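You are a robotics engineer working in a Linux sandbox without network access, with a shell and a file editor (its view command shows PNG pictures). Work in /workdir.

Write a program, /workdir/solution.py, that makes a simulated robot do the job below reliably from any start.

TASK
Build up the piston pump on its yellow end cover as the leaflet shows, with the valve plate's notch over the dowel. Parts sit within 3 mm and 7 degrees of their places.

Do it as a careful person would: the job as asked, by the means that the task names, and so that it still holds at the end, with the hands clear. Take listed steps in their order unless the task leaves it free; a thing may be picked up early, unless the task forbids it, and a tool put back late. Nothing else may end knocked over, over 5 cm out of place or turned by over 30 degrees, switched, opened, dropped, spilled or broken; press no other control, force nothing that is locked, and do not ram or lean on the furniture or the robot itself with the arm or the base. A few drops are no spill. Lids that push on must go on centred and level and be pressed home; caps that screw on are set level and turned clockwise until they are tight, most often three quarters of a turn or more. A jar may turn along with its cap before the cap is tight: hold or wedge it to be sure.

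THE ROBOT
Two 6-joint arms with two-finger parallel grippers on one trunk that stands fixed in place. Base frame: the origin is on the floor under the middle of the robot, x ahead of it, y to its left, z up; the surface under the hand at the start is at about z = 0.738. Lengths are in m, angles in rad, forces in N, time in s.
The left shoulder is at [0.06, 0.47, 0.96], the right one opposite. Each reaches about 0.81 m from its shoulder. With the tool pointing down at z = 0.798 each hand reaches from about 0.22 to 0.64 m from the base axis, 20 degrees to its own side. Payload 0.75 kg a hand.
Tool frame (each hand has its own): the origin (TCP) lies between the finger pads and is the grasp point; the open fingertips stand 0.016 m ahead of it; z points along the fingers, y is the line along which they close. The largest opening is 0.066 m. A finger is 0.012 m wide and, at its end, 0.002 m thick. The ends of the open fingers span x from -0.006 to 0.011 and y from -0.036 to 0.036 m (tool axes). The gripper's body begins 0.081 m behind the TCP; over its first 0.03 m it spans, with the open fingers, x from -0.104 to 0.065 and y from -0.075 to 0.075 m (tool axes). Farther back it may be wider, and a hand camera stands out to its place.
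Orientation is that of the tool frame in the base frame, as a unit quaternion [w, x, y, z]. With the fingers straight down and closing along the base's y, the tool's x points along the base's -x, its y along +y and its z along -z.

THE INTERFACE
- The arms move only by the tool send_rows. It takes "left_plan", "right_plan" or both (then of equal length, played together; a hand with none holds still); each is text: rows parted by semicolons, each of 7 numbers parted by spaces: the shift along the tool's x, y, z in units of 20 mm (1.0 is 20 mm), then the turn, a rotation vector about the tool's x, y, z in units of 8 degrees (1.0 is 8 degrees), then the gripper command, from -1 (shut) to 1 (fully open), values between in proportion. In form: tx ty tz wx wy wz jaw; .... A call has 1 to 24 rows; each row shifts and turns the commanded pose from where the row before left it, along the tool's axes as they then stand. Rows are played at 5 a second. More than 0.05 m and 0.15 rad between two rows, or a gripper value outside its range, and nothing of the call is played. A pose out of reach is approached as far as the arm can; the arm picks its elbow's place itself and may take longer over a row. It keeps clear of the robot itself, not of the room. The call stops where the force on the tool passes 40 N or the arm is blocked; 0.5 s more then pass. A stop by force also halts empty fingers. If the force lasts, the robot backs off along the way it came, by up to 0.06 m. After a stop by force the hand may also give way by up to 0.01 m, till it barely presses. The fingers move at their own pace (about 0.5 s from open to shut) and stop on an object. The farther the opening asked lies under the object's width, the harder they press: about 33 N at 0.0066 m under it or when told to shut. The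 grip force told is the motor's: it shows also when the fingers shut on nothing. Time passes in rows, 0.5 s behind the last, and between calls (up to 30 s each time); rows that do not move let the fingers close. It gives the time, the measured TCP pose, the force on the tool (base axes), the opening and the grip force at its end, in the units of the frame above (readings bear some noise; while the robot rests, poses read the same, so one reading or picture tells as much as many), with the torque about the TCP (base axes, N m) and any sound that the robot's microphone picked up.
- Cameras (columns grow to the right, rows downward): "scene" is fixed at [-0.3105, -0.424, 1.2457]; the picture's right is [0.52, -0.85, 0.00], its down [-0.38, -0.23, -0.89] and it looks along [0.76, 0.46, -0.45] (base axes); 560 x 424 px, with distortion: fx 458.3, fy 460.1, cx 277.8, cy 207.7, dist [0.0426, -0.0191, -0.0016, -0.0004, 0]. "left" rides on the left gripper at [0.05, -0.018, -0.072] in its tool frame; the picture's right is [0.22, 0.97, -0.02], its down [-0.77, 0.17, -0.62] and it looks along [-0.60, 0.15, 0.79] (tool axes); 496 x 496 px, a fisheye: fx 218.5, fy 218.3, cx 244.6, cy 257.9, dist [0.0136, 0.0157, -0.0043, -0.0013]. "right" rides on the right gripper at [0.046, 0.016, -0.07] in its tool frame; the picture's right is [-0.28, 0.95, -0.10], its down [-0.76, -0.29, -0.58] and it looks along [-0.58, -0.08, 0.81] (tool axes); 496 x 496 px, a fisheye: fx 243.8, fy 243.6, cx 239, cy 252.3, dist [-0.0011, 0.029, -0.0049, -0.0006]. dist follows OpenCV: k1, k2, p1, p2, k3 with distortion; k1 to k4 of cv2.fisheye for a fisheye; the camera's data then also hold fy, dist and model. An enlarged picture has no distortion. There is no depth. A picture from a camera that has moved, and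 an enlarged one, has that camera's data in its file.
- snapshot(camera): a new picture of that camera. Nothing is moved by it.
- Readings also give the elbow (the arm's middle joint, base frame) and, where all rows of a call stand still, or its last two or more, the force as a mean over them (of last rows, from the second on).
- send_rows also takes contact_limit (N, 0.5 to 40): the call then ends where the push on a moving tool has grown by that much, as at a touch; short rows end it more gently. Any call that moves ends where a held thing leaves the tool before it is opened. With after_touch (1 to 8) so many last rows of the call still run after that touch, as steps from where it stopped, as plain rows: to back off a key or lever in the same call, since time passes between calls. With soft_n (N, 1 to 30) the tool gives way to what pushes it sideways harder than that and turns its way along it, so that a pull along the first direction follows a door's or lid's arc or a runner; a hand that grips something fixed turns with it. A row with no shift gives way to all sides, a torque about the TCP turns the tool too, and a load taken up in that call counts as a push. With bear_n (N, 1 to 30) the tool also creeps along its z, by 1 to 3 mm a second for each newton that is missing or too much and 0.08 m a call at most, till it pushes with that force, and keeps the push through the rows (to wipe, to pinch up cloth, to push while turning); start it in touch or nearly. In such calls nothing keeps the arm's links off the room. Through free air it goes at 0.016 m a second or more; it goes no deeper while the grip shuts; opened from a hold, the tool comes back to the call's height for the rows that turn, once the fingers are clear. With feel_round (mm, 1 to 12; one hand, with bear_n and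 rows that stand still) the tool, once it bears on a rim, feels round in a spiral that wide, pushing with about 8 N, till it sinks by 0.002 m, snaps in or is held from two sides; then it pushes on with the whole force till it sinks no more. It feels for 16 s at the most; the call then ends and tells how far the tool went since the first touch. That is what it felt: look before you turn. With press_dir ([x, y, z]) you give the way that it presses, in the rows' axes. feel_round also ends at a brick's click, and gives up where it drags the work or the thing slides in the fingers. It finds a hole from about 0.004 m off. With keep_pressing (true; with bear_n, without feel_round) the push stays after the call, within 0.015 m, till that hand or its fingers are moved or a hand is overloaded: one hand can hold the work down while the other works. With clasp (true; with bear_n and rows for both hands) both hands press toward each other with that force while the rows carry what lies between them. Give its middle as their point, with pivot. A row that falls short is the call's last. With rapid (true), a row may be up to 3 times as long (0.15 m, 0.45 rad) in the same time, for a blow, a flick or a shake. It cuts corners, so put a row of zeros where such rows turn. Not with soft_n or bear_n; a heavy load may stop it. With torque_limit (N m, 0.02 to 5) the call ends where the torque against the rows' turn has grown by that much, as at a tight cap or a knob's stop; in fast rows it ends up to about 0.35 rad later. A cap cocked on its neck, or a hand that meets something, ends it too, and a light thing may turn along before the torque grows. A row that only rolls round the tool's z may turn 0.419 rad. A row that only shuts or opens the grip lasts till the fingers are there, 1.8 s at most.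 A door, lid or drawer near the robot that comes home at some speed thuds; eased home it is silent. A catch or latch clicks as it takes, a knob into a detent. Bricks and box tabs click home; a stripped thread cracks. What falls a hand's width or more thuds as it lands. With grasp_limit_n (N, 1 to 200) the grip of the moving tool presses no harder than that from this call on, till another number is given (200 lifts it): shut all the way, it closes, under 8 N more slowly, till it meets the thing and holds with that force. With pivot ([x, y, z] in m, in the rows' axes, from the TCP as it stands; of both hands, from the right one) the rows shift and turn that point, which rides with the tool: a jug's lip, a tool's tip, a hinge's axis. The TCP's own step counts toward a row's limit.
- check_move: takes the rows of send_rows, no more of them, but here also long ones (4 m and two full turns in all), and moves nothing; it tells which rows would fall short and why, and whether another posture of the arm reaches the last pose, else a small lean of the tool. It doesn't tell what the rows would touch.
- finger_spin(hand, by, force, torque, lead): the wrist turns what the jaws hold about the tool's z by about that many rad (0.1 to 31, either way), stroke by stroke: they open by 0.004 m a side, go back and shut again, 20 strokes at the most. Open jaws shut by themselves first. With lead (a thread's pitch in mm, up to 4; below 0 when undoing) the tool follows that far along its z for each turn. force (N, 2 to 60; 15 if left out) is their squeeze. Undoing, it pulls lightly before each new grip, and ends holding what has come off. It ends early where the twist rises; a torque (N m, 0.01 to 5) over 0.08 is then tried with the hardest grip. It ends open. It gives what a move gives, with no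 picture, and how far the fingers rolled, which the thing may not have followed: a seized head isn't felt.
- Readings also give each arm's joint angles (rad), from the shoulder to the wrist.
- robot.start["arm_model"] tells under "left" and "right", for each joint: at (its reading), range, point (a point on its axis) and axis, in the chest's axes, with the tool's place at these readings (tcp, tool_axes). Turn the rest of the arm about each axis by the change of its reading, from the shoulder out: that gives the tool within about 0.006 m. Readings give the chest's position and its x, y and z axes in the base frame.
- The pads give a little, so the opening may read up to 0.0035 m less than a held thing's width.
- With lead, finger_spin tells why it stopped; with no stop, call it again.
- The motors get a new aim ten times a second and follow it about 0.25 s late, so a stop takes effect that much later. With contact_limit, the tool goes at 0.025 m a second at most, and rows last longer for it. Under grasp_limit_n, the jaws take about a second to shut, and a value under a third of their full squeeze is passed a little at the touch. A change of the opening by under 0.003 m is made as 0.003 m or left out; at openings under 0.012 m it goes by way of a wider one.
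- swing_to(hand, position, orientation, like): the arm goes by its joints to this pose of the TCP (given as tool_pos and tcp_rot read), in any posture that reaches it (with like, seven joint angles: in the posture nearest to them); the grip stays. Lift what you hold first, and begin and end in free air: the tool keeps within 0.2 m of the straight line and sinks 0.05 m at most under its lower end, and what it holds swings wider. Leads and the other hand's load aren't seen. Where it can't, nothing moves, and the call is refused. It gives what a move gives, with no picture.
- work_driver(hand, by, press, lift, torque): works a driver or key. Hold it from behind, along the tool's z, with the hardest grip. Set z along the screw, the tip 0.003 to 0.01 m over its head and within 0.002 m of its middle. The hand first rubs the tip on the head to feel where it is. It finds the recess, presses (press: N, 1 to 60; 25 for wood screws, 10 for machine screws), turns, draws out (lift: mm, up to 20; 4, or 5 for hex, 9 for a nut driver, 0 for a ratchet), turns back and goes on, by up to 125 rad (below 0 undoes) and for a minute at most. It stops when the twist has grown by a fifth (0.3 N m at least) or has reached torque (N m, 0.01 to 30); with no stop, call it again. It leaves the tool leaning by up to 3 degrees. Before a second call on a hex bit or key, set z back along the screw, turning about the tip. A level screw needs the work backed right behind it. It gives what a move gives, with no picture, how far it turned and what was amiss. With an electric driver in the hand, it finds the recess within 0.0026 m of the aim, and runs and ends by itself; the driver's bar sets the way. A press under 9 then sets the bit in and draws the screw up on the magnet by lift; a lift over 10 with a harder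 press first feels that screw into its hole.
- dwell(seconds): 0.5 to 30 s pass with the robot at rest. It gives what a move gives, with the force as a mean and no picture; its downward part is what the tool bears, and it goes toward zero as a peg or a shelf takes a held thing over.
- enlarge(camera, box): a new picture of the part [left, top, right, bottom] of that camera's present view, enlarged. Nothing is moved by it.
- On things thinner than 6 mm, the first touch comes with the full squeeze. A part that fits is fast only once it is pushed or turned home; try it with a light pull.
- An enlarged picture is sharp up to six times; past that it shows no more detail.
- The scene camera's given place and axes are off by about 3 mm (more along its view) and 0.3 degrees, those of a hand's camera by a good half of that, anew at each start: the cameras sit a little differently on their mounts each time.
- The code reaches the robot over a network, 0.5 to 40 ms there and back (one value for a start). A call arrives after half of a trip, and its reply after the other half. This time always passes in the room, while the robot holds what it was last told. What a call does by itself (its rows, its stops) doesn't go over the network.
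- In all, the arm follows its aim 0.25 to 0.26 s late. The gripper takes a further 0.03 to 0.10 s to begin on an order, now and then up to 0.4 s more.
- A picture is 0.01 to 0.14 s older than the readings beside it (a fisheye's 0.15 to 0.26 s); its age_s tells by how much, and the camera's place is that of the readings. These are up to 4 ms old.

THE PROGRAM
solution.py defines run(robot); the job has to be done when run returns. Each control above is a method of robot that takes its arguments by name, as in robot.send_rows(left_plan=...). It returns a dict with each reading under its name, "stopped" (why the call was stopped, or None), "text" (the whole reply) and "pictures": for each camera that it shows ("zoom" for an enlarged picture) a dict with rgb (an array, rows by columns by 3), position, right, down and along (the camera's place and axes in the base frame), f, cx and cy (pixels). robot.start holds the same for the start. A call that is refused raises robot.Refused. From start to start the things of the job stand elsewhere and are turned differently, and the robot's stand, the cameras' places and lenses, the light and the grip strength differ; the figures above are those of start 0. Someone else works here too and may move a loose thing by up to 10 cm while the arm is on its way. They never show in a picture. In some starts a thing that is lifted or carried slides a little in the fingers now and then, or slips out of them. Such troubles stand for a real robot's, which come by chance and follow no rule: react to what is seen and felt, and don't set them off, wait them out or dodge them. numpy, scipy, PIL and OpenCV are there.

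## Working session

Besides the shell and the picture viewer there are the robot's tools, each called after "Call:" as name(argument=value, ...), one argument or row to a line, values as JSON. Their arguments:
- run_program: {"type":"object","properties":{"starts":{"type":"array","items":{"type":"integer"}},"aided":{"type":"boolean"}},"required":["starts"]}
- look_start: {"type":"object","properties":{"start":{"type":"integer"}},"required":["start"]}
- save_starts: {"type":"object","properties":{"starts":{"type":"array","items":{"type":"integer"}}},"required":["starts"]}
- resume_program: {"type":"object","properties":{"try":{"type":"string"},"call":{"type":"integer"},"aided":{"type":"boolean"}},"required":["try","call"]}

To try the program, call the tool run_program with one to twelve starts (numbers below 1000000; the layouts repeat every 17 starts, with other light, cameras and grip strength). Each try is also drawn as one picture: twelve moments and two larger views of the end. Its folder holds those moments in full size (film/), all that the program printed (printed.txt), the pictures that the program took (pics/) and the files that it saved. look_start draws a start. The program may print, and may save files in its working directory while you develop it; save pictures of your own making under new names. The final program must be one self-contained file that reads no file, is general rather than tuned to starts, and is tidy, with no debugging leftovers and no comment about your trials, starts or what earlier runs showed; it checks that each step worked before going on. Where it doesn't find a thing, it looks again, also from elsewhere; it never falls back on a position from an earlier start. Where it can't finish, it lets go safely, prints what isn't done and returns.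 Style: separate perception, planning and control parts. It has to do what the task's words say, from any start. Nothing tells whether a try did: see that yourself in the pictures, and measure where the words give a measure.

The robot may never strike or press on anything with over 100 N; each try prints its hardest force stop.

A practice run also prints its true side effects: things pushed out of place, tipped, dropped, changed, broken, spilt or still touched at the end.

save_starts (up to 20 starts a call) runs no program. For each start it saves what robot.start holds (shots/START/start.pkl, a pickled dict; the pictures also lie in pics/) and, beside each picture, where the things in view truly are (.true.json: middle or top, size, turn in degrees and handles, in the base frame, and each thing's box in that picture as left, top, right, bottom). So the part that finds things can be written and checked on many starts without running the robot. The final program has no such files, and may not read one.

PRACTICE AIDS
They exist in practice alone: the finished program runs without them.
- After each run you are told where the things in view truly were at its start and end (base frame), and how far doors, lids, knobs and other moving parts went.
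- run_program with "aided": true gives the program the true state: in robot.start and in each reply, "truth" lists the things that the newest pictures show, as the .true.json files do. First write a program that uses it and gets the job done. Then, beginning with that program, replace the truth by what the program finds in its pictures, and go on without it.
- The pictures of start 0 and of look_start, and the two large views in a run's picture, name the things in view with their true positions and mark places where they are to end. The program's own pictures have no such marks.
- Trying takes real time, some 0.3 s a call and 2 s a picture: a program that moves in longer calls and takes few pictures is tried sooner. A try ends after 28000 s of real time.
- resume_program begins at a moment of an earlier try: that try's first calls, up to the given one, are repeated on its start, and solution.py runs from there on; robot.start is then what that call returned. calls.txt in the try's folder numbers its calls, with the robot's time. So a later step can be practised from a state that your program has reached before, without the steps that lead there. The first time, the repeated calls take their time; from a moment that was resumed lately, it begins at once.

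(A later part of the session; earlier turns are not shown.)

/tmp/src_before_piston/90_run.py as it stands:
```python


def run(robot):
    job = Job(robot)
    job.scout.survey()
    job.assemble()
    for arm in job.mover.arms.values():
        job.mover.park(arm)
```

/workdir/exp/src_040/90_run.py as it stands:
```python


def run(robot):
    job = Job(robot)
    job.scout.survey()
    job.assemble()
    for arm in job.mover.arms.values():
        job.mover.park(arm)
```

```bash
cd /workdir; cat src/60_control.py src/72_steady.py
```

```text
# ------------------------------------------------------------------------------------------------
# Control
# ------------------------------------------------------------------------------------------------

class Failed(Exception):
    """A step did not work."""


class Hopeless(Failed):
    """Trying again would not help."""


def read_tool(reply, hand):
    w, *axis = np.array(reply[hand + "_tcp_rot"]) / norm(reply[hand + "_tcp_rot"])
    cross = skew(axis)
    return make_pose(np.eye(3) + 2 * w * cross + 2 * cross @ cross, reply[hand + "_tool_pos"])


class Slack:
    """Learns how far each joint's aim has to lead it.

    The lead is a slow drift, a sag under weight, friction against the way it goes, and an
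    offset that comes anew whenever the robot is asked for another orientation.
    """

    FRICTION = np.array([4.5, 13, 7, 1.5, 1.5, 1.5]) * 1e-3
    OFFSET = np.array([2, 3, 4.5, 5, 5, 5]) * 1e-3
    NOISE = np.array([0.9, 2, 1.6, 1.5, 1.5, 1.5]) * 1e-3

    def __init__(self):
        self.terms = np.outer(self.FRICTION, [0, 0, 1, 0])
        self.covariance = np.array([np.diag([0.01, 0.004, 0.3 * f, 0])**2 for f in self.FRICTION])

    def lead(self, torques, ways):
        return self.terms[:, 0] + self.terms[:, 1] * torques + self.terms[:, 2] * ways + self.terms[:, 3]

    def doubt(self):
        self.covariance[:, 0, 0] += 0.008**2

    def renew_offset(self):
        self.terms[:, 3] = self.covariance[:, 3] = self.covariance[:, :, 3] = 0
        self.covariance[:, 3, 3] = self.OFFSET**2

    def learn(self, leads, torques, ways, travel):
        for joint, (terms, covariance) in enumerate(zip(self.terms, self.covariance)):
            covariance[0, 0] += 0.004**2 * travel
            covariance[3, 3] += (0.5 * self.NOISE[joint])**2
            features = np.array([1, torques[joint], ways[joint], 1])
            surprise = leads[joint] - terms @ features
            if ways[joint]:
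                gain = covariance @ features / (features @ covariance @ features + self.NOISE[joint]**2)
                terms += gain * surprise
                covariance -= np.outer(gain, features @ covariance)
                terms[2] = max(terms[2], 0.2 * self.FRICTION[joint])
            else:
                terms[3] += surprise - np.clip(surprise, -terms[2], terms[2])


class Arm:
    """Moves one arm to true poses, works its gripper and takes its pictures."""

    ROW_SHIFT, ROW_TURN = 0.04, 0.13
    LEAST_MOVE = 0.0007
    IDLE_COST = np.array([150, 400, 200])
    STIFFNESS = np.array([210, 210, 200, 65, 70, 20])
    PRESS_GAIN = 550
    PRECISION = spread_of(0.25 * MM, 1.0 * MM, 0.7 * DEG, 1.0 * DEG)

    def __init__(self, robot, hand, calibration):
        self.robot, self.hand, self.calibration = robot, hand, calibration
        self.chain = CHAINS[hand]
        self.slack = Slack()
        self.jaw = 1.0
        self.held = None    # the thing in the fingers
        self.hold = None    # its pose in the tool frame
        self.lens = Lens(robot.start["pictures"][hand])
        self._read(robot.start)
        self.aim = self.joints

    @property
    def load(self):
        return self.held.kind.mass if self.held else 0.0

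    @property
    def stance(self):
        return Stance(self.hand, self.joints, self.load)

    @property
    def tool(self):
        return self.calibration.tool(self.stance)

    @property
    def camera(self):
        return self.calibration.camera(self.stance)

    @property
    def foot(self):
        """The middle of the held part's lower end, in the tool frame."""
        return apply(self.hold, -self.held.kind.height * UP)

    @property
    def grips(self):
        """Whether the fingers stand as far apart as the held part is wide."""
        return -5.5 * MM < self.opening - 2 * self.held.kind.radius < 1.5 * MM

    def _read(self, reply):
        """Takes the joint angles that agree best with all of the rounded readings."""
        joints = np.delete(np.array(reply[self.hand + "_joint angles"], float), 2)
        back = inverse(self.chain.forward(joints))
        weights = np.array([10, 10, 10, 1, 1, 1])
        rows = np.vstack([adjoint(back) @ self.chain.screws(joints) * weights[:, None], np.eye(6)])
        wanted = np.append(to_motion(back @ read_tool(reply, self.hand)) * weights, np.zeros(6))
        self.joints = joints + np.linalg.lstsq(rows, wanted, rcond=None)[0]
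        self.opening = reply[self.hand + "_width"]
        self.upward_force = reply[self.hand + "_ft_force"][2]

    def _call(self, control, **arguments):
        try:
            return getattr(self.robot, control)(**arguments)
        except self.robot.Refused as refusal:
            raise Failed(str(refusal)) from refusal

    def _rows(self, start, end, jaw):
        motion = to_motion(inverse(self.chain.forward(start)) @ self.chain.forward(end))
        if norm(motion[:3]) > 0.049 or norm(motion[3:]) > 0.148:
            middle = (start + end) / 2
            return self._rows(start, middle, jaw) + self._rows(middle, end, jaw)
        return [" ".join(f"{v:.6f}" for v in (*motion[:3] / 0.02, *motion[3:] / (8 * DEG), jaw))]

    def _send(self, aims, jaws=None):
        """Plays one row for each set of joint aims."""
        rows = []
        for aim, jaw in zip(aims, [self.jaw] * len(aims) if jaws is None else jaws):
            aim = np.clip(self.aim + wrap(aim - self.aim), Chain.LOWER, Chain.UPPER)
            rows += self._rows(self.aim, aim, jaw)
            self.aim, self.jaw = aim, jaw
        for first in range(0, len(rows), 24):
            reply = self._call("send_rows", **{self.hand + "_plan": "; ".join(rows[first:first + 24])})
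            self._read(reply)
            if reply["stopped"] or "out of reach" in reply["text"]:
                self.aim = self.joints
                self.slack.doubt()
                raise Failed(reply["stopped"] or "the arm cannot go there")

    def _lead(self, joints, ways):
        return self.slack.lead(self.chain.weight_torques(joints, self.load), ways)

    def _push_torques(self, joints, force):
        return self.chain.weight_torques(joints, force / 9.81) - self.chain.weight_torques(joints, 0)

    def _drive(self, aims, ways, free=True):
        """Plays the aims and, in free air, learns from where the joints end."""
        before = self.joints
        self._send(aims)
        if free:
            self.slack.learn(self.aim - self.joints, self.chain.weight_torques(self.joints, self.load),
                             ways * (abs(self.joints - before) > self.LEAST_MOVE), norm(self.joints - before))

    def _joints_for(self, tool):
        return self.calibration.joints(self.hand, tool, self.load)

    def follow(self, poses, speed=1.0):
        """Moves through the poses, starting and ending gently."""
        steps = [to_motion(inverse(a) @ b) for a, b in zip(poses, poses[1:])]
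        rows = np.cumsum([0] + [max(norm(s[:3]) / self.ROW_SHIFT, norm(s[3:]) / self.ROW_TURN)
                                for s in steps]) / speed
        count = int(rows[-1]) + 3
        pace = np.minimum(np.minimum(np.arange(count), np.arange(count)[::-1]) + 1, 3)
        marks = np.append(0, np.cumsum(pace)) * rows[-1] / pace.sum()
        knots = np.unwrap([self._joints_for(tool) for tool in poses], axis=0)
        path = np.column_stack([np.interp(marks, rows, column) for column in knots.T])
        change = np.diff(path, axis=0)
        ways = np.sign(change) * (abs(change) > self.LEAST_MOVE)
        self.slack.renew_offset()
        self._drive([joints + self._lead(joints, way) for joints, way in zip(path[1:], ways)], ways[-1])

    def bear(self, poses, force):
        """Plays one row for each pose while the hand presses down with about that force."""
        aims = []
        for joints in map(self._joints_for, poses):
            torques = self._push_torques(joints, force)
            aims.append(joints + torques / self.STIFFNESS + self._lead(joints, np.clip(torques, -1, 1)))
        self._send(aims)

    def _best_shift(self, goal, point):
        """The shift of the aim that brings the point (in the tool frame) nearest to the goal.

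        While one of the first three joints is held by friction, the wrist alone answers a shift,
        and tips the tool. Returns the shift, the way each joint goes, and the motion left over.
        """
        tool = self.tool
        wrist = apply(tool, -Chain.HAND * UP)
        screws = adjoint(upright(-wrist)) @ self.chain.screws(self._joints_for(tool))
        axes, carry = screws[3:, :3], screws[:3, :3]
        sliding = np.vstack([carry, np.zeros((3, 3))]) / self.PRECISION[:, None]
        stuck = np.vstack([skew(apply(tool, point) - wrist) @ axes, -axes]) / self.PRECISION[:, None]
        wanted = np.append(-self.miss(goal, point), to_motion(goal @ inverse(tool))[3:]) / self.PRECISION
        low, high = ((self.joints + self._lead(self.joints, way) - self.aim)[:3] for way in (-1, 1))
        options = []
        for ways in map(np.array, itertools.product((-1, 0, 1), repeat=3)):
            change = np.where(ways > 0, high, low) * abs(ways)
            effect = np.vstack([np.where(ways, sliding, stuck), np.diag(np.where(ways, 1, self.IDLE_COST))])
            change += np.linalg.lstsq(effect, np.append(wanted - stuck @ change, np.zeros(3)), rcond=None)[0]
            idle = np.clip(change, low, high)
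            left = wanted - sliding @ (change - idle) - stuck @ idle
            doubt = 0.2 * (sliding - stuck) * idle**2 / (high - low)
            moves = np.append(change - idle, -np.linalg.solve(screws[3:, 3:], axes @ change))
            options.append((left @ left + (doubt**2).sum(), carry @ change, np.sign(moves), left * self.PRECISION))
        return min(options, key=lambda option: option[0])[1:]

    def step(self, goal, point, free=True, push=0.0):
        """One short move toward a pose, keeping up a downward push; the aim is turned only if need be."""
        if norm(self.miss(goal, point)[:2]) > 0.025:
            raise Failed("the arm does not follow")
        shift, ways, left = self._best_shift(goal, point)
        count = int(norm(self.miss(goal, point)) / (4 * MM if free else 2 * MM)) + 1
        shares = np.append(np.arange(1, count + 1) / count, 1)
        if norm(left[3:]) < 1.3 * DEG and abs(left[2]) < 2.5 * MM:
            aims = [self.chain.solve(shifted(self.chain.forward(self.aim), share * shift)) for share in shares]
        else:
            change = wrap(self._joints_for(goal) - self.joints)
            ways = np.sign(change)
            self.slack.renew_offset()
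            lead = self._lead(self.joints, ways) + self._push_torques(self.joints, push) / self.STIFFNESS
            aims = [self.joints + share * change + lead for share in shares]
        self._drive(aims, ways, free)

    def placing(self, pose, heading, symmetry):
        """The tool pose that gives the held part a pose, with a heading near the given one."""
        turn = wrap(heading - heading_of(inverse(with_yaw(pose, 0)) @ pose @ inverse(self.hold)))
        if symmetry:
            turn -= wrap(turn, TURN / symmetry)
        return pose @ upright((0, 0, 0), turn) @ inverse(self.hold)

    def miss(self, goal, point):
        return apply(self.tool, point) - apply(goal, point)

    def approach(self, goal, point, tolerance):
        """Comes down onto a pose in free air, and again from higher while the point ends too far aside."""
        for rise in np.array([0, 14, 14, 14, 14, 14]) * MM:
            if rise:
                self.step(shifted(goal, rise * UP), point)
            for height in np.array([36, 24, 14, 9, 5.5, 3, 1, 0]) * MM:
                if self.miss(goal, point)[2] > height + 0.7 * MM:
                    self.step(shifted(goal, height * UP), point)
                *aside, above = self.miss(goal, point)
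                if above < 1.7 * MM and norm(aside) < tolerance:
                    return
                if above > height + 0.011:
                    raise Failed("something is in the way")
            tolerance *= 1.1

    def lower(self, goal, point, stride, force=6.0):
        """Goes down until the point is at the goal or something bears that force; returns the height left."""
        stalls, unloaded = 0, self.upward_force
        while (left := self.miss(goal, point)[2]) > 0.8 * MM:
            push = self.upward_force - unloaded
            if stalls > 5 or push > force + (0 if stalls > 1 else 8):
                break
            drop = min(stride, 0.6 * left + 1.2 * MM, left + 0.3 * MM) + min(stalls, 2) * 1.5 * MM
            self.step(shifted(goal, (left - drop) * UP), point, False, max(push - 1, 0))
            stalls = stalls + 1 if left - self.miss(goal, point)[2] < 0.6 * MM else 0
        return left

    def press(self, goal, point, limit):
        """Pushes straight down, harder while the point lags, up to a force; returns the height left."""
        force = 0.0
        while (left := self.miss(goal, point)[2]) > 0 and force < limit:
            aim = shifted(goal, max(left - 5 * MM, -2.5 * MM) * UP)
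            self.bear([aim], force)
            force = max(force + self.PRESS_GAIN * self.miss(aim, point)[2], 0)
        self.bear([self.tool] * 2, 0.0)
        return left

    def stir(self, goal, point, force):
        """Bears down in widening circles over the goal until the point sinks."""
        start = self.miss(goal, point)[2]
        for count, radius in enumerate(np.linspace(1.2, 3.2, 16) * MM):
            self.bear([shifted(goal, radius * direction(count * TURN / 7) + start * UP)], force)
            if self.miss(goal, point)[2] < start - 3 * MM:
                return

    def lift(self, height, point, gentle=0.0):
        """Goes straight up, in short corrected steps over the first, gentle part of the way."""
        start = self.tool
        for rise in np.linspace(0, gentle, int(gentle / 0.011) + 2)[1:] if gentle else []:
            self.step(shifted(start, rise * UP), point, free=False)
        if height > gentle + 2 * MM:
            self.follow(straight(self.tool, shifted(start, height * UP)), 0.4)

    def settle(self):
        """Waits until the arm has stopped creeping."""
        for _ in range(4):
            before = self.tool
            self._send([self.aim])
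            if norm(self.tool[:3, 3] - before[:3, 3]) < 0.35 * MM:
                return

    def set_opening(self, opening, rows=1):
        """Opens or closes the fingers over that many rows and waits for them."""
        jaw = float(np.clip(2 * opening / FULL_OPENING - 1, -1, 1))
        if abs(jaw - self.jaw) > 0.01:
            now = np.clip(2 * self.opening / FULL_OPENING - 1, -1, 1)
            jaws = [*np.linspace(now, jaw, rows + 1)[1:], jaw]
            self._send([self.aim] * len(jaws), jaws)

    def _view(self, picture, plane):
        tool = camera_pose(picture) @ inverse(self.calibration.nominal_mounts[self.hand])
        stance = Stance(self.hand, self.chain.solve(tool), self.load)
        return View(picture, stance, self.calibration.mount(self.hand), self.opening,
                    inverse(self.calibration.camera(stance)) @ plane)

    def snapshot(self):
        picture = self._call("snapshot", camera=self.hand)["pictures"][self.hand]
        return self._view(picture, upright(self.calibration.table * UP))

    def zoom(self, pose, radius, depth):
        """An enlarged view of a disc and that depth under it; None if it is out of the picture."""
        local = inverse(self.camera) @ pose
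        if local[2, 3] < np.cos(Lens.FIELD) * norm(local[:3, 3]):
            return None
        box = self.lens.box_round(apply(local, cylinder_points(radius, depth)))
        picture = self._call("enlarge", camera=self.hand, box=box)["pictures"]["zoom"]
        return self._view(picture, pose @ upright(-depth * UP))


class Steady:
    """The left hand, holding the retainer down on its guide while the right one fits the pistons.

    The pistons are a friction fit in the retainer and would tip it. The same hand turns the
    retainer from bore to bore, so that each piston goes in on the side where there is room.
    """

    PITCH = TURN / 7
    STROKE = 27 * DEG
    BACKLASH = 4 * DEG    # the barrel, which the pistons drag along, lags the retainer by this
    FORCE = 8.0

    def __init__(self, pump, mover):
        self.pump, self.bench, self.mover = pump, pump.bench, mover
        self.arm = mover.arms["left"]
        self.heading = self.lean = self.grip = None

    @property
    def present(self):
        return self.heading is not None

    def _station(self):
        return Station(upright(self.pump.part(RETAINER).top), 11 * MM, FULL_OPENING, 0.03, self.bench.solids())

    def _look(self):
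        if not self.bench.observe_rotor(self.arm):
            raise Failed("the retainer plate cannot be made out on the pump")

    def _turn_wanted(self):
        """How far clockwise the retainer has to go next; zero once that is not worth a stroke.

        With no piston in, its holes go over the bores; with all in, it is squared up with the cover.
        """
        retainer, count = self.pump.part(RETAINER), len(self.bench.all(PISTON, fitted=True))
        last_place, yaw = CHAINS["right"].bearing(retainer.top) + 228 * DEG, yaw_of(retainer.pose)
        if count == 0:
            retainer.pose = upright(retainer.top, yaw + (last_place - TURN / 4 - yaw) // self.PITCH * self.PITCH)
        if count in (0, 7):
            offset = wrap(yaw - yaw_of(self.pump.part(COVER if count else BARREL).pose), self.PITCH)
            return offset if abs(offset) > 2.5 * DEG else 0.0
        x, y, _ = self.pump.seat(PISTON)[:3, 3] - retainer.top
        return self.STROKE if wrap(np.arctan2(y, x) - last_place) > 0 else 0.0

    def _come(self):
        station = self._station()
        grip = self.mover.planner.steadying_grip(self.arm.hand, station, self.STROKE)
        if grip is None:
            raise Hopeless("there is no room to hold the retainer plate")
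        self.mover.travel(self.arm, station.grip(*grip, station.rise))
        self.heading, self.lean = grip
        self.mover.parked.add(self.arm.hand)
        self.arm.set_opening(FULL_OPENING)
        self.arm.settle()
        self._look()
        self._go(0)

    def _go(self, back):
        goal = self._station().grip(self.heading + back, self.lean)
        point = apply(inverse(goal), self.pump.part(RETAINER).top)
        self.arm.follow(straight(self.arm.tool, goal), 0.8)
        for _ in range(3):
            if norm(self.arm.miss(goal, point)) > 2.5 * MM:
                self.arm.step(goal, point)

    def _close(self):
        self.arm.set_opening(2 * RETAINER.radius - 8 * MM, rows=4)
        self.grip = self.arm.tool

    def _turn(self, angle):
        self._go(max(angle, 0))
        self._close()
        retainer = self.pump.part(RETAINER).pose
        excess = np.sign(angle) * self.BACKLASH if self.bench.all(PISTON, fitted=True) else 0.0
        angles = [*(np.array([0, 0.15, 0.4, 0.65, 0.88, 1, 1]) * (angle + excess)), angle + excess / 2, angle]
        turned = [retainer @ upright((0, 0, 0), -each) for each in angles]
        poses = [pose @ inverse(retainer) @ self.grip for pose in turned]
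        self.arm.bear(poses, 2.0)
        self.grip = poses[-1]
        self.bench.set_rotor(turned[-1])
        self.relax()
        self._look()

    def stand_by(self):
        """Turns the next bore into its working place, and waits with open fingers round the retainer."""
        if not self.present:
            self._come()
        for _ in range(6):
            if self.pump.to_do()[0] is PISTON and self.pump.occupant(PISTON) or not (angle := self._turn_wanted()):
                self.bench.standing_hand = hand_solids(self.arm.tool)
                return
            self._turn(angle)
        raise Failed("the retainer plate does not turn")

    def hold(self):
        if self.grip is None:
            self._close()
            self.arm.bear([self.grip] * 2, self.FORCE)

    def relax(self):
        if self.grip is not None:
            grip, self.grip = self.grip, None
            self.arm.bear([grip], 0.0)
        self.arm.set_opening(FULL_OPENING)

    def leave(self):
        """Lets go and lifts the hand clear of the pump."""
        if self.present:
            self.mover.park(self.mover.arms["right"])
            self.relax()
            self.heading, self.bench.standing_hand = None, []
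            self.mover.parked.discard(self.arm.hand)
            self.arm.lift(0.04, FINGER_END * UP)
```

```bash
cd /workdir; cat src/74_handler.py src/76_fitter.py src/78_job.py src/90_run.py
```

```text
class Handler:
    """Picks parts up and puts them down."""

    def __init__(self, bench, mover):
        self.bench, self.mover, self.planner = bench, mover, mover.planner

    def station(self, thing, pose=None):
        """Where and how the fingers take a thing as it lies, or would take it in another pose."""
        kind, pose = thing.kind, thing.pose if pose is None else pose
        foot = pose[2, 3] - kind.height
        heights = self.bench.heights_round(thing, pose[:3, 3])
        floor = max(height for height in heights if height <= max(foot + 3 * MM, min(heights)))
        return Station(pose, min(kind.grip_depth, max(pose[2, 3] - floor, kind.height) - MM),
                       min(2 * kind.radius + 13 * MM, FULL_OPENING),
                       max(max(heights) + 8 * MM - foot, kind.grip_depth + 0.012, 0.02),
                       self.bench.solids(thing), kind.mass)

    def pick(self, thing, plan):
        """Takes a thing and lifts it clear; returns the arm that holds it."""
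        arm, kind = self.mover.arms[plan.hand], thing.kind
        station = self._come_over(arm, thing, plan)
        goal = station.grip(plan.pick_heading, plan.lean)
        point = apply(inverse(goal), thing.top)
        arm.approach(shifted(goal, (station.depth + 2 * MM) * UP), point, 1.6 * MM)
        if arm.lower(goal, point, 7 * MM) > 3 * MM:
            raise Failed(f"the fingers do not get round the {kind.name}")
        arm.hold = inverse(arm.tool) @ thing.pose
        arm.hold[1, 3] = 0
        try:
            arm.set_opening(2 * kind.radius - 3 * MM, rows=5)
            arm.set_opening(0.0)
            arm.held = thing
            self.check_grip(arm)
            self._loosen(arm)
        except Failed:
            arm.held = None
            arm.set_opening(station.opening)
            raise
        arm.lift(station.rise, arm.foot, station.rise)
        self.check_grip(arm)
        return arm

    def _come_over(self, arm, thing, plan):
        """Brings the open fingers over a thing, looking on the way whether it is still there."""
        station = self.station(thing)
        safe = max(station.rise, self.bench.calibration.table + 0.072 + station.depth - station.top[2])
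        for height in sorted({safe, station.depth + 0.012}, reverse=True):
            self.mover.travel(arm, station.grip(plan.pick_heading, plan.lean, height))
            arm.set_opening(station.opening)
            arm.settle()
            if not self.bench.observe(arm, thing, 10 * MM):
                self.bench.lose(thing)
                raise Failed(f"the {thing.kind.name} is no longer where it was")
            station = self.station(thing)
        return station

    def _loosen(self, arm):
        """Makes a gripped part ready to be lifted."""
        thing, kind = arm.held, arm.held.kind
        if thing.on_pedestal and kind.hole <= WIDEST_SPIGOT:
            self._tip(arm)
        for _ in range(2):
            if self.planner.overload(arm.hand, arm.tool, arm.load) and thing.level and not thing.on_pedestal:
                points = np.vstack([hand_points(arm.opening),
                                    apply(arm.hold, cylinder_points(kind.radius, kind.height - 5 * MM, 3))])
                solids = [s for s in self.bench.solids(thing) if s.pose[2, 3] > thing.top[2] - kind.height + 3 * MM]
                arm.bear(self.planner.drag(arm.hand, arm.tool, arm.load, points, solids), 0.0)

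    def _tip(self, arm):
        """Tips a gripped plate toward the board's middle, so that the board stays down, until it gives.

        A plate that sits tight on its spigot would take the board along if it were simply lifted.
        """
        start, axis = arm.tool, upright(arm.held.top, heading_of(arm.tool))
        way = -np.sign(apply(inverse(axis), self.bench.fixtures[0].pose[:3, 3])[1])
        for first, last, rows in ((0, 7, 20), (7, 8, 24), (8, 9, 24), (9, 10, 24)):
            arm.bear([axis @ make_pose(rot_x(way * angle * DEG)) @ inverse(axis) @ start
                      for angle in np.linspace(first, last, rows)], 4.0)
            if self.bench.observe_held(arm) and tilt_of(arm.tool @ arm.hold) > 5 * DEG:
                return
        raise Failed(f"the {arm.held.kind.name} sits tight on its spigot")

    @staticmethod
    def check_grip(arm):
        if not arm.grips:
            raise Failed(f"the {arm.held.kind.name} is not in the fingers")

    @staticmethod
    def let_go(arm, station):
        thing, pose = arm.held, arm.tool @ arm.hold
        thing.pose, thing.level, thing.mark, arm.held = pose, None, None, None
        arm.set_opening(station.opening, rows=3)
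        arm.lift(station.depth + 0.012, arm.hold[:3, 3])

    def spots(self, thing, hand):
        """Places on the bare table with room for a thing, the handiest for that hand first."""
        table, *solids = self.bench.solids(thing)
        places = np.insert(self.bench.chart.open_places(0.04), 2, table.pose[2, 3], axis=1)
        room = np.min([solid.distances(places + 5 * MM * UP) for solid in solids], axis=0) - thing.kind.radius
        costs = norm(places[:, :2] - [0.37, -0.17 * SIDE[hand]], axis=1) + 3 * np.maximum(0.08 - room, 0)
        chosen = []
        for index in np.argsort(costs)[:150]:
            if room[index] > 0.03 and all(norm(places[index] - other) > 0.055 for other in chosen):
                chosen.append(places[index])
        return chosen[:12]

    def set_down(self, arm, station, heading, symmetry=0):
        self.mover.travel(arm, shifted(arm.placing(station.pose, heading, symmetry), 0.035 * UP), 0.7)
        arm.settle()
        self.bench.observe_held(arm)
        goal = arm.placing(station.pose, heading, symmetry)
        arm.follow(straight(arm.tool, shifted(goal, 0.025 * UP)), 0.4)
        arm.lower(shifted(goal, -1.2 * MM * UP), arm.foot, 6 * MM, 4.0)
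        self.let_go(arm, station)

    def relocate(self, thing, hand, onward):
        """Moves a thing to a place and yaw for which `onward` gives a finite cost; tells whether there is one."""
        keyed, here = int(thing.kind.symmetry == 1), self.station(thing)
        for spot in self.spots(thing, hand):
            options = []
            for yaw in np.arange(6 if keyed else 1) * TURN / 6:
                there = self.station(thing, upright(spot + thing.kind.height * UP, yaw))
                if np.isfinite(cost := onward(there)) and (plan := self.planner.plan(here, there, SIDE, keyed)):
                    options.append((cost + plan.cost, plan, there))
            if options:
                _, plan, there = min(options, key=lambda option: option[0])
                self.set_down(self.pick(thing, plan), there, plan.place_heading, keyed)
                return True
        return False

    def empty(self, arm):
        """Puts aside what a hand holds after a mishap, or notes that it has dropped it."""
        arm.settle()
        thing = arm.held
        thing.pose = arm.tool @ arm.hold
        if arm.opening < 3 * MM:
            arm.held = None
            self.bench.lose(thing)
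            return
        rise = self.station(thing).rise
        arm.lift(rise, arm.foot, rise)
        lean = np.arctan2(arm.hold[0, 2], -arm.hold[2, 2])
        for spot in self.spots(thing, arm.hand):
            station = self.station(thing, upright(spot + thing.kind.height * UP))
            cost, heading = min((self.planner.station_cost(arm.hand, station, heading, lean), heading)
                                for heading in arm.chain.bearing(spot) + Planner.SPINS)
            if np.isfinite(cost):
                self.set_down(arm, station, heading)
                return
        raise Hopeless(f"there is no place to put the {thing.kind.name} down")


class Fitter:
    """Puts held parts on the pump and sees them home."""

    def __init__(self, pump, mover, steady):
        self.pump, self.bench, self.mover, self.steady = pump, pump.bench, mover, steady

    def _check_hold(self, arm):
        arm.settle()
        Handler.check_grip(arm)
        if not self.bench.observe_held(arm):
            raise Failed(f"the {arm.held.kind.name} cannot be made out in the fingers")

    def _look_at_guides(self, arm, kind):
        """Measures what a part has to be lined up with; tells whether any of it was seen."""
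        seen = [self.bench.observe(arm, guide) for guide in self.pump.guides(kind)]
        if kind is PISTON:
            return self.bench.observe_rotor(arm) or self.steady.present and self.bench.observe_rotor(self.steady.arm)
        return any(seen)

    def _line_up(self, arm, heading):
        """Brings the held part over its seat; returns the tool pose in which it is seated."""
        kind, pump = arm.held.kind, self.pump

        def over_seat(height):
            return shifted(arm.placing(pump.seat(kind), heading, kind.symmetry), height * UP)

        aside = (pump.part(COVER).top - pump.seat(kind)[:3, 3]) * [1, 1, 0] - (0.035 + kind.radius) * direction(heading)
        self.mover.travel(arm, shifted(over_seat(pump.hover(kind) + 4 * MM), aside), 0.7)
        if kind is PISTON:
            self.steady.hold()
        self._check_hold(arm)
        if not self._look_at_guides(arm, kind):
            raise Failed("the pump is not where it was")
        arm.follow(straight(arm.tool, over_seat(pump.hover(kind))), 0.4)
        self._check_hold(arm)
        if kind is PISTON:
            self.bench.observe_rotor(arm)
        return over_seat(0.0)

    def _enter(self, arm, goal):
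        """Lowers the held part onto what guides it. A slender one, which may hang askew, is tried all round."""
        kind = arm.held.kind
        entry, bite = self.pump.entry(kind), (7.5 if kind is PISTON else 5.5) * MM
        ring = [2.2 * MM * direction(sixth * TURN / 6) for sixth in (0, 2, 4, 1, 3, 5) if kind.slender]
        for offset in (np.zeros(3), *ring):
            arm.approach(shifted(goal, offset + (entry + 2 * MM) * UP), arm.foot, self.pump.leeway(kind))
            if arm.lower(shifted(goal, offset + (entry - bite) * UP), arm.foot, 4 * MM, 5.0) < 3.6 * MM:
                return True
            arm.lift(0.011, arm.foot, 0.011)
        return False

    def _drive_piston(self, arm, goal):
        """Pushes the held piston through the retainer; tells whether its tip has found the bore."""
        goal, head = shifted(goal, self.pump.release(PISTON) * UP), arm.hold[:3, 3]
        if arm.press(goal, head, 10.0) > 5 * MM:
            arm.stir(goal, head, 7.0)
            arm.press(goal, head, 12.5)
        seen = self.bench.observe_held(arm)
        return seen and self.pump.is_started(Thing(PISTON, arm.tool @ arm.hold))

    def insert(self, arm, heading):
        """Lines the held part up and lowers it as far as the fingers can; tells whether it went on."""
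        kind, goal = arm.held.kind, self._line_up(arm, heading)
        if self._enter(arm, goal):
            if kind is not PISTON:
                arm.lower(goal, arm.foot, 0.013)
            if kind is not PISTON or self._drive_piston(arm, goal):
                return True
        above = arm.miss(goal, arm.foot)[2]
        arm.lift(self.pump.hover(kind) - above, arm.foot, max(self.pump.hover(kind) - 8 * MM - above, 0))
        if kind is PISTON:
            self.steady.relax()
        return False

    def _press_piston(self, piston, plan, force):
        """Pushes a piston home with the tips of the closed fingers."""
        arm, height = self.mover.arms[plan.hand], self.pump.height_of(piston)
        spot = piston.top - height * UP - 2 * MM * direction(plan.place_heading)
        goal = shifted(grip_pose(1.5 * MM, plan.place_heading, min(plan.lean, 48 * DEG)), spot)
        point = apply(inverse(goal), spot)
        self.mover.travel(arm, shifted(goal, (height + 0.014) * UP), 0.6)
        arm.set_opening(0.0)
        self.steady.hold()
        arm.approach(shifted(goal, (height + 5 * MM) * UP), point, 2 * MM)
        arm.press(goal, point, force)
        self.steady.relax()

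    def inspect(self, thing, plan):
        """Looks where a part has come to rest over its seat; tells whether it is there."""
        arm, kind, seen = self.mover.arms[plan.hand], thing.kind, False
        seat = self.pump.seat(kind)[:3, 3]
        spin = wrap(plan.place_heading - arm.chain.bearing(seat)) * -SIDE[arm.hand]
        for back, side in ((0.05, 0.0), (0.035, 1.0), (0.035, -1.0)):
            self.mover.look_from(arm, seat - back * direction(plan.place_heading + side), 0.25, spin, 38 * DEG)
            self._look_at_guides(arm, kind)
            if self.bench.find_over(arm, thing, self.pump.seat(kind), self.pump.hover(kind) - 0.014):
                if seen or kind is PISTON or self.pump.is_home(thing):
                    return True
                seen = True
        return seen

    def finish(self, thing, plan):
        """Sees a part that rests over its seat home."""
        for force in (20.0, 20.0, 24.0, 28.0):
            if self.pump.is_started(thing):
                self._press_piston(thing, plan, force)
            if not self.inspect(thing, plan):
                self.bench.lose(thing)
                raise Failed(f"the {thing.kind.name} is not to be seen on the pump")
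            if self.pump.is_home(thing):
                self.pump.accept(thing)
                return
            if not self.pump.is_started(thing):
                break
        raise Failed(f"the {thing.kind.name} stays {self.pump.height_of(thing) / MM:.0f} mm over its seat")


class Job:
    """Fits the parts one after the other, and puts things in order after a mishap."""

    TRIES = 6

    def __init__(self, robot):
        mounts = {hand: inverse(read_tool(robot.start, hand)) @ camera_pose(robot.start["pictures"][hand])
                  for hand in SIDE}
        self.calibration = Calibration(mounts)
        self.bench = Bench(self.calibration)
        self.pump = Pump(self.bench)
        self.planner = Planner(self.calibration)
        self.mover = Mover(robot, self.bench, self.planner)
        self.scout = Scout(self.bench, self.mover)
        self.steady = Steady(self.pump, self.mover)
        self.handler = Handler(self.bench, self.mover)
        self.fitter = Fitter(self.pump, self.mover, self.steady)
        self.plan = None    # how the latest part was taken to the pump

    def gather_pistons(self):
        """Moves the pistons that the right hand could hardly reach past the growing pump."""
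        def onward(station):
            crowded = replace(station, solids=station.solids + self.pump.finished_solids())
            return 0.0 if self.planner.can_reach("right", crowded) else np.inf

        for piston in self.bench.all(PISTON):
            if onward(self.handler.station(piston)):
                self.handler.relocate(piston, "right", onward)

    def choose(self, kind):
        """The part of that kind that is easiest to fit, and the way to do it; it is moved first if need be."""
        if not self.bench.all(kind, fitted=False):
            self.steady.leave()
            self.scout.survey()
        occupant = self.pump.occupant(kind)
        things = [occupant] if occupant else self.bench.all(kind, fitted=False)
        if not things:
            raise Hopeless(f"the {kind.name} cannot be found")

        def way(station):
            return self.planner.plan(station, self.pump.station(kind), ["right"] if kind is PISTON else SIDE,
                                     kind.symmetry)

        def onward(station):
            return plan.cost if (plan := way(station)) else np.inf

        for _ in range(3):
            if kind is PISTON:
                self.steady.stand_by()
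            options = [(thing, plan) for thing in things if (plan := way(self.handler.station(thing)))]
            if options:
                return min(options, key=lambda option: option[1].cost)
            self.steady.leave()
            hand = "right" if kind is PISTON else self.mover.nearest_arm(things[0].top).hand
            if not any(self.handler.relocate(thing, hand, onward) for thing in things):
                break
        raise Hopeless(f"the {kind.name} is out of reach")

    def fit_next(self):
        kind = self.pump.to_do()[0]
        if kind is not PISTON and self.steady.present:
            self.steady.stand_by()
            self.steady.leave()
        thing = self.pump.occupant(kind)
        if thing and self.pump.is_started(thing):
            self.steady.stand_by()
        elif thing is None or not self.pump.is_home(thing):
            thing, self.plan = self.choose(kind)
            arm = self.handler.pick(thing, self.plan)
            if not any(self.fitter.insert(arm, self.plan.place_heading) for _ in range(2)):
                raise Failed(f"the {kind.name} does not go in")
            self.handler.let_go(arm, self.pump.station(kind))
        self.fitter.finish(thing, self.plan)

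    def empty_hands(self):
        for arm in self.mover.arms.values():
            if arm.held:
                self.handler.empty(arm)
        self.steady.leave()

    def recover(self):
        """Empties the hands and finds out how things stand."""
        self.empty_hands()
        if self.bench.fixtures and self.pump.to_do():
            self.scout.check_cover()
            kind = self.pump.to_do()[0]
            thing, lost_at = Thing(kind, self.pump.seat(kind)), self.bench.last_seen.get(kind, UP)
            if self.plan and self.bench.lacks(kind) and norm((lost_at - thing.top)[:2]) < 0.04:
                self.bench.things.append(thing)
                if not self.fitter.inspect(thing, self.plan):
                    self.bench.lose(thing)
            self.scout.search()

    def withdraw(self):
        self.empty_hands()
        for arm in self.mover.arms.values():
            self.mover.park(arm)

    def attempt(self, step):
        """Runs a step until it works, and recovers in between."""
        for count in range(1, self.TRIES + 1):
            try:
                if count > 1:
                    self.recover()
                step()
                return
            except Failed as trouble:
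                if count == self.TRIES or isinstance(trouble, Hopeless):
                    raise
                print(f"Trying again: {trouble}")

    def assemble(self):
        self.attempt(self.scout.survey)
        self.attempt(self.gather_pistons)
        while self.pump.to_do():
            self.attempt(self.fit_next)


def run(robot):
    job = Job(robot)
    try:
        job.assemble()
        print("The pump is built up.")
    except Failed as trouble:
        print(f"Stopping, as {trouble}. Not fitted: {', '.join(kind.name for kind in job.pump.to_do())}.")
    for _ in range(3):
        try:
            job.withdraw()
            return
        except Failed as trouble:
            print(f"The hands are not clear yet: {trouble}")
```

```bash
cd /workdir; cat src/70_scout.py dev/hooks.py dev/resume.py tools/build.sh tools/t.sh; ls tools runs | tr '\n' ' '
```

```text
# ------------------------------------------------------------------------------------------------
# The job
# ------------------------------------------------------------------------------------------------

class Scout:
    """Carries the hands' cameras over the bench to find things."""

    FIRST_ROUND = [(0.37, 0.12), (0.36, 0.35), (0.58, 0.37), (0.57, 0.14)]
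    SECOND_ROUND = [(0.28, 0.23), (0.47, 0.25), (0.47, 0.48), (0.68, 0.27), (0.6, 0.03), (0.3, 0.03), (0.28, 0.45)]

    def __init__(self, bench, mover):
        self.bench, self.mover, self.calibration = bench, mover, bench.calibration

    def sight_cover(self, arm, guess, reach):
        """A view and a good fit of the cover, as seen by a hand that may be some degrees off."""
        view = self.bench.view(arm, COVER, guess, reach)
        fit = view and locate(view, COVER, inverse(self.calibration.camera(view.stance)) @ guess, reach,
                              all_yaws(COVER, 4 * DEG), (-0.014, 0.0, 0.014), 4 * DEG)
        return (view, fit) if fit and fit.quality > GOOD_FIT else (None, None)

    def find_cover(self):
        for place in ((0.43, 0.02), (0.43, -0.04), (0.38, 0.2), (0.38, -0.2), (0.52, 0.12), (0.52, -0.12)):
            arm = self.mover.nearest_arm(place)
            self.mover.look_from(arm, place, 0.33, lean=22 * DEG)
            plane = upright([*arm.camera[:2, 3], self.calibration.table + COVER.height])
            for _, pose in candidates(arm.snapshot(), COVER, inverse(arm.camera) @ plane, 0.25, 4):
                _, fit = self.sight_cover(arm, arm.camera @ pose, 0.015)
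                if fit:
                    cover = Thing(COVER, self.bench.pose_of(fit), COVER.height, fitted=True)
                    self.bench.record(cover, fit, stays=0.06)
                    return cover
        raise Hopeless("the end cover is nowhere to be seen")

    def calibrate(self, cover):
        """Looks at the cover from several sides with each hand, and finds its dowel."""
        dowel = []
        for arm in self.mover.arms.values():
            seen = 0
            for height, spin, lean in ((0.3, 0.3, 35), (0.25, 1.3, 15), (0.23, 2.6, 5),
                                       (0.23, 0.9, 40), (0.2, 0.3, 30)):
                self.mover.look_from(arm, cover.top, height if seen else 0.3, spin, lean * DEG)
                reach = 0.025 if seen else 0.06
                view, fit = self.sight_cover(arm, cover.pose, reach)
                if fit:
                    self.bench.record(cover, fit, stays=reach)
                    dowel.append(dowel_scores(view, fit.pose))
                    seen += 1
            if seen < 3:
                raise Failed("the end cover cannot be made out")
        cover.pose = cover.pose @ upright((0, 0, 0), np.nanmedian(dowel, axis=0).argmax() * TURN / 4)

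    def check_cover(self):
        """Looks whether the pump still stands in its place, and finds it again if not."""
        cover, *parts = [thing for thing in self.bench.things if thing.fitted]
        for arm in reversed(self.mover.arms.values()):
            self.mover.look_from(arm, cover.top, 0.27)
            if self.bench.observe(arm, cover):
                return
        found = self.find_cover().pose
        turn = wrap(yaw_of(found) - yaw_of(cover.pose), TURN / 4)
        self.bench.carry([cover, *parts], with_yaw(found, yaw_of(cover.pose) + turn))
        if not parts:
            self.calibrate(cover)

    def missing(self):
        return [kind for kind in MOST_DISTINCT_FIRST if self.bench.lacks(kind)]

    def survey(self):
        """Finds the cover if need be, and the fixtures and all loose parts anew."""
        bench = self.bench
        if not bench.things:
            cover = self.find_cover()
            self.calibrate(cover)
            bench.things.append(cover)
        bench.chart = Chart()
        for place in self.both_sides(self.FIRST_ROUND, "right"):
            self.mover.look_from(self.mover.nearest_arm(place), place, 0.31, lean=20 * DEG)
            bench.survey(self.mover.nearest_arm(place))
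        bench.things = [thing for thing in bench.things if thing.fitted]
        bench.fixtures = bench.chart.fixtures(self.calibration.table, bench.things[0].solid)
        self.search()

    @staticmethod
    def both_sides(places, first):
        return [(x, -y * SIDE[hand]) for hand in (first, OTHER[first]) for x, y in places]

    def comb(self, places, height):
        """Looks down from one place after the other for as long as a part is missing."""
        for place in places:
            if self.missing():
                self.mover.look_from(self.mover.nearest_arm(place), place, height, lean=10 * DEG)
                self.bench.scan(self.mover.nearest_arm(place), self.missing())

    def search(self):
        """Looks for the missing parts, first where they were lost and then all over the bench."""
        for kind, place in self.bench.last_seen.items():
            if self.bench.lacks(kind):
                outward = direction(self.mover.nearest_arm(place).chain.bearing(place))
                self.comb([place + step * outward for step in (-0.03, -0.13, 0.08)], 0.26 + kind.height / 2)
        self.comb(self.both_sides(self.FIRST_ROUND, "left"), 0.3)
        self.comb([fixture.pose[:3, 3] for fixture in self.bench.fixtures[1::-1]], 0.35)
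        self.comb(self.both_sides(self.SECOND_ROUND, "left"), 0.28)


# ---- development hooks ----
import pickle, time, traceback, functools, copy
cv2.setNumThreads(1)
np.set_printoptions(precision=2, suppress=True, linewidth=220)
PICS=[];LOG=[];CALL=[0];TRUTH=[];NOW=[0.];JOB=[None];T0=time.time()
class _Robot:
    def __init__(s,r): s._r=r;s.start=r.start;s.Refused=r.Refused;s.note(r.start)
    def note(s,rep):
        for t in rep.get('truth',[]) or []:
            TRUTH[:]=[o for o in TRUTH if not(o['name']==t['name'] and ('piston' not in t['name'] or 'block' in t['name'] or norm(np.subtract(o['centre'],t['centre']))<.005))]+[t]
    def __getattr__(s,n):
        def f(**k):
            rep=getattr(s._r,n)(**k);CALL[0]+=1;s.note(rep);NOW[0]=rep.get('time',NOW[0])
            for c,p in (rep.get('pictures') or {}).items(): p['call']=CALL[0];p['cam']=c;PICS.append(CALL[0])
            if rep.get('stopped') or 'ound' in rep.get('text','').replace('round',''): say('REPLY',rep.get('stopped'),[l for l in rep['text'].split('\n') if 'ound' in l])
            return rep
        return f
TRACE=open('trace.txt','w')
def say(*a): print('%4d %4.0f/%.0f'%(CALL[0],NOW[0],time.time()-T0),*a,flush=True,file=TRACE)
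def wrapm(cls,name,after=None,before=None):
    old=getattr(cls,name)
    def f(*a,**k):
        if before: before(*a,**k)
        r=old(*a,**k)
        if after: after(r,*a,**k)
        return r
    setattr(cls,name,f)
def _v(r,v,p,st,mount,op,plane):
    v.pic={k:x for k,x in p.items() if k!='rgb'};v.op=op
    LOG.append(dict(t='view',pic=v.pic,hand=st.hand,joints=st.joints,load=st.load,mount=mount,op=op,plane=plane,cam=JOB[0].calibration.camera(st),table=JOB[0].calibration.table))
wrapm(View,'__init__',_v)
wrapm(Job,'__init__',before=lambda j,r:JOB.__setitem__(0,j))
_locate=locate
def locate(view,kind,guess,reach,yaws,lifts=(0.,),tilt=.5*DEG):
    f=_locate(view,kind,guess,reach,yaws,lifts,tilt)
    LOG.append(dict(t='fit',pic=view.pic,kind=kind.name if kind not in ROTORS else 'rotor%d'%ROTORS.index(kind),guess=guess,reach=reach,yaws=yaws,lifts=lifts,tilt=tilt,clear=cv2.imencode('.png',view.clear)[1],pose=f and f.pose,q=f and f.quality,cam=JOB[0].calibration.camera(view.stance)))
    if f: d=to_motion(inverse(guess)@f.pose);say('  fit',view.stance.hand[0],kind.name,'q%.2f'%f.quality,d[:3]/MM,d[3:]/DEG)
    else: say('  fit',kind.name,None)
    return f
wrapm(Arm,'_send',lambda r,a,*x:LOG.append(dict(t='send',call=CALL[0],hand=a.hand,aim=a.aim,joints=a.joints,tool=a.tool,op=a.opening,terms=a.slack.terms.copy(),load=a.load,ft=a._ft)))
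wrapm(Arm,'_read',lambda r,a,rep:setattr(a,'_ft',np.r_[rep[a.hand+'_ft_force'],rep[a.hand+'_ft_torque']]))
wrapm(Arm,'_drive',lambda r,a,path,ways,*x:LOG[-1].update(ways=ways,n=len(path)))
wrapm(Arm,'_best_shift',lambda r,a,*x:setattr(a,'_b',r))
def _st(r,a,g,p,*x,**k):
    LOG[-1].update(miss=a.miss(g,p),turn=to_motion(inverse(g)@a.tool)[3:],b=a._b);say('    step',a.miss(g,p)/MM,LOG[-1]['turn']/DEG,'f %.1f'%a.upward_force)
wrapm(Arm,'step',_st)
wrapm(Arm,'follow',lambda r,a,P,*x,**k:say('    follow',P[-1][:3,3]/MM,(a.tool[:3,3]-P[-1][:3,3])/MM))
wrapm(Arm,'set_opening',lambda r,a,o,*x,**k:say('    open %.1f -> %.1f'%(o/MM,a.opening/MM)))
wrapm(Handler,'pick',before=lambda j,t,p,*x,**k:say('PICK',t.kind.name,t.top/MM,p.hand,'lean %.0f head %.0f -> %.0f cost %.2f'%(p.lean/DEG,wrap(p.pick_heading)/DEG,wrap(p.place_heading)/DEG,p.cost),'real %.0f cpu %.0f'%(time.time()-T0,time.process_time())))
wrapm(Bench,'record',lambda r,b,t,f,*x,**k:say('  rec',t.kind.name,t.top/MM,'%.1f'%(yaw_of(t.pose)/DEG),'dz %.1f'%((b.pose_of(f)[2,3]-t.top[2])/MM)))
wrapm(Bench,'observe_held',lambda r,b,a:say('  HELD',a.held.kind.name,r,to_motion(a.hold@inverse(a._h))[3:]/DEG,(a.hold-a._h)[:3,3]/MM,'tilt %.1f'%(tilt_of(a.tool@a.hold)/DEG),'M %.2f'%norm(a._ft[3:5])),lambda b,a:setattr(a,'_h',a.hold))
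wrapm(Fitter,'_enter',lambda r,j,a,*x:say('ENTER',r))
wrapm(Arm,'stir',lambda r,a,g,p,f:say('  STIR',a.miss(g,p)/MM))
wrapm(Handler,'set_down',before=lambda j,a,st,*x:say('SETDOWN',a.hand,a.held.kind.name,st.top/MM))
wrapm(Job,'recover',before=lambda j:(say('RECOVER'),_ck(j,'rk')))
wrapm(Arm,'approach',lambda r,a,g,p,t:say('  APPROACH',a.miss(g,p)/MM))
wrapm(Fitter,'insert',lambda r,j,a,*x:say('INSERT',a.held.kind.name,r))
wrapm(Bench,'observe_rotor',lambda r,b,a:say('  ROTOR',a.hand,r,(b.all(RETAINER)[0].top-b.all(COVER)[0].top)/MM,'%.1f'%(yaw_of(b.all(RETAINER)[0].pose)/DEG)))
wrapm(Bench,'find_over',lambda r,b,a,t,seat,*x:say('SITS',t.kind.name,None if not r else (t.pose-seat)[:3,3]/MM,'' if not r else '%.1f'%(wrap(yaw_of(t.pose)-yaw_of(seat),TURN/max(t.kind.symmetry,1))/DEG)))
wrapm(Bench,'record_loose',lambda r,b,t,f:t.level or say('  ODD',t.kind.name,t.top/MM,'tilt %.1f'%(tilt_of(t.pose)/DEG)))
wrapm(Arm,'lower',lambda r,a,*x,**k:say('  LOWER %.1f f %.1f -> %.1f'%(r/MM,a._f0,a.upward_force)),lambda a,*x,**k:setattr(a,'_f0',a.upward_force))
wrapm(Steady,'hold',lambda r,s:say('STEADY %.0f %.0f'%(s.heading/DEG,s.lean/DEG),s.arm._ft))
wrapm(Arm,'press',lambda r,a,g,p,l:say('  PRESS left %.1f force %.1f'%(r/MM,l),a.miss(g,p)/MM))
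wrapm(Arm,'bear',lambda r,a,P,f:say('    bear',a.hand[0],'%.1f'%f,a.tool[2,3]/MM,(a.tool-P[-1])[:3,3]/MM,a.upward_force))
wrapm(Failed,'__init__',lambda r,e,*x:say('TROUBLE',*x))
class _P(pickle.Pickler):
    def persistent_id(s,o):
        if isinstance(o,_Robot): return 'ROBOT'
        if isinstance(o,Kind) or (isinstance(o,type) and globals().get(o.__name__) is o): return [k for k,v in globals().items() if v is o][0]
class _U(pickle.Unpickler):
    def persistent_load(s,n): return globals()[n]
def _ck(j,n='ck'): say('CHECKPOINT',n,j.pump.to_do()[0].name);j._rec=n=='rk';_P(open('ck_%d.pkl'%CALL[0],'wb'),1).dump(j)
wrapm(Job,'fit_next',before=_ck)
wrapm(Job,'gather_pistons',before=_ck)
_run=run
def run(robot):
    try: _run(_Robot(robot))
    except BaseException: print(traceback.format_exc()[-300:]);say(traceback.format_exc())
    finally:
        c=JOB[0].calibration
        say('END real %.0f cpu %.0f'%(time.time()-T0,time.process_time()))
        pickle.dump(dict(log=LOG,piccalls=PICS,truth=TRUTH,errors=c.errors,table=c.table,mounts=c.nominal_mounts,things=[(t.kind.name,t.pose,t.fitted) for t in JOB[0].bench.things]),open('log.pkl','wb'))
def _load(robot):
    global ROBOT
    import base64,zlib,io
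    ROBOT=robot;job=JOB[0]=_U(io.BytesIO(zlib.decompress(base64.b64decode(CK)))).load();CALL[0]=CKCALL
    return job
def _run(robot):
    job=_load(robot)
    first=[job._rec]
    def step():
        if first and first.pop(): raise Failed('resumed')
        if job.pump.to_do()[0] is VALVE: job.gather_pistons()
    job.attempt(step)
    for _ in range(globals().get('NPARTS',99)):
        if job.pump.to_do(): job.attempt(job.fit_next)
    job.withdraw()
#!/bin/bash
# [CK=runs/X/ck_N.pkl] build.sh [dev files...]  -> solution.py
cd /workdir; cat src/[0-9]*.py > solution.py
if [ -n "$CK" ]; then python3 -c "
import base64,zlib,re
print('\n\nCK=%r;CKCALL=%s'%(base64.b64encode(zlib.compress(open('$CK','rb').read())),re.findall(r'ck_(\d+)','$CK')[0]))" >> solution.py; fi
for f in "$@"; do cat dev/$f.py >> solution.py; done; python3 -c "import ast;ast.parse(open('solution.py').read())" && wc -l solution.py
#!/bin/bash
# t.sh PATTERN [run prefix] [width]
grep -hE "$1" /workdir/runs/${2:-$(ls /workdir/runs | tail -1 | cut -c1-3)*}/trace.txt | sed 's/\(\.[0-9]\)[0-9]* /\1 /g; s/\(\.[0-9]\)[0-9]*\]/\1]/g; s/  */ /g; s/\[ /[/g; s/ \]/]/g' | cut -c1-${3:-130}
runs: 002_start0 003_start0 004_start0 004_start13 004_start4 005_start0 005_start4 006_start4 007_start13 008_start10 009_start10 009_start3 010_start10 010_start3 011_start10 011_start3 012_start0 012_start10 012_start3 012_start8 013_start1 013_start2 013_start3 013_start5 014_start1 015_start1 016_start2 017_start2 018_start1 018_start10 018_start2 018_start3 018_start5 019_start2 020_start2 021_start2 022_start2 024_start2 025_start2 026_start2 027_start2 028_start2 029_start2 030_start2 031_start2 032_start2 033_start1 034_start10 035_start10 036_start10 037_start10 038_start10 039_start10 040_start0 040_start11 040_start12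 040_start14 040_start15 040_start16 040_start3 040_start5 040_start6 040_start7 040_start8 040_start9 041_start5 042_start5 043_start0 043_start7 043_start8  tools: build.sh ck.py dz.py fits.py j.py lib.py lint.py m1.py m2.py m3.py m4.py m5.py mont.py pics.py pl.py plot.py pp.py refit.py ss.py steps.py sub.py t.sh truth.py x.sh 
```

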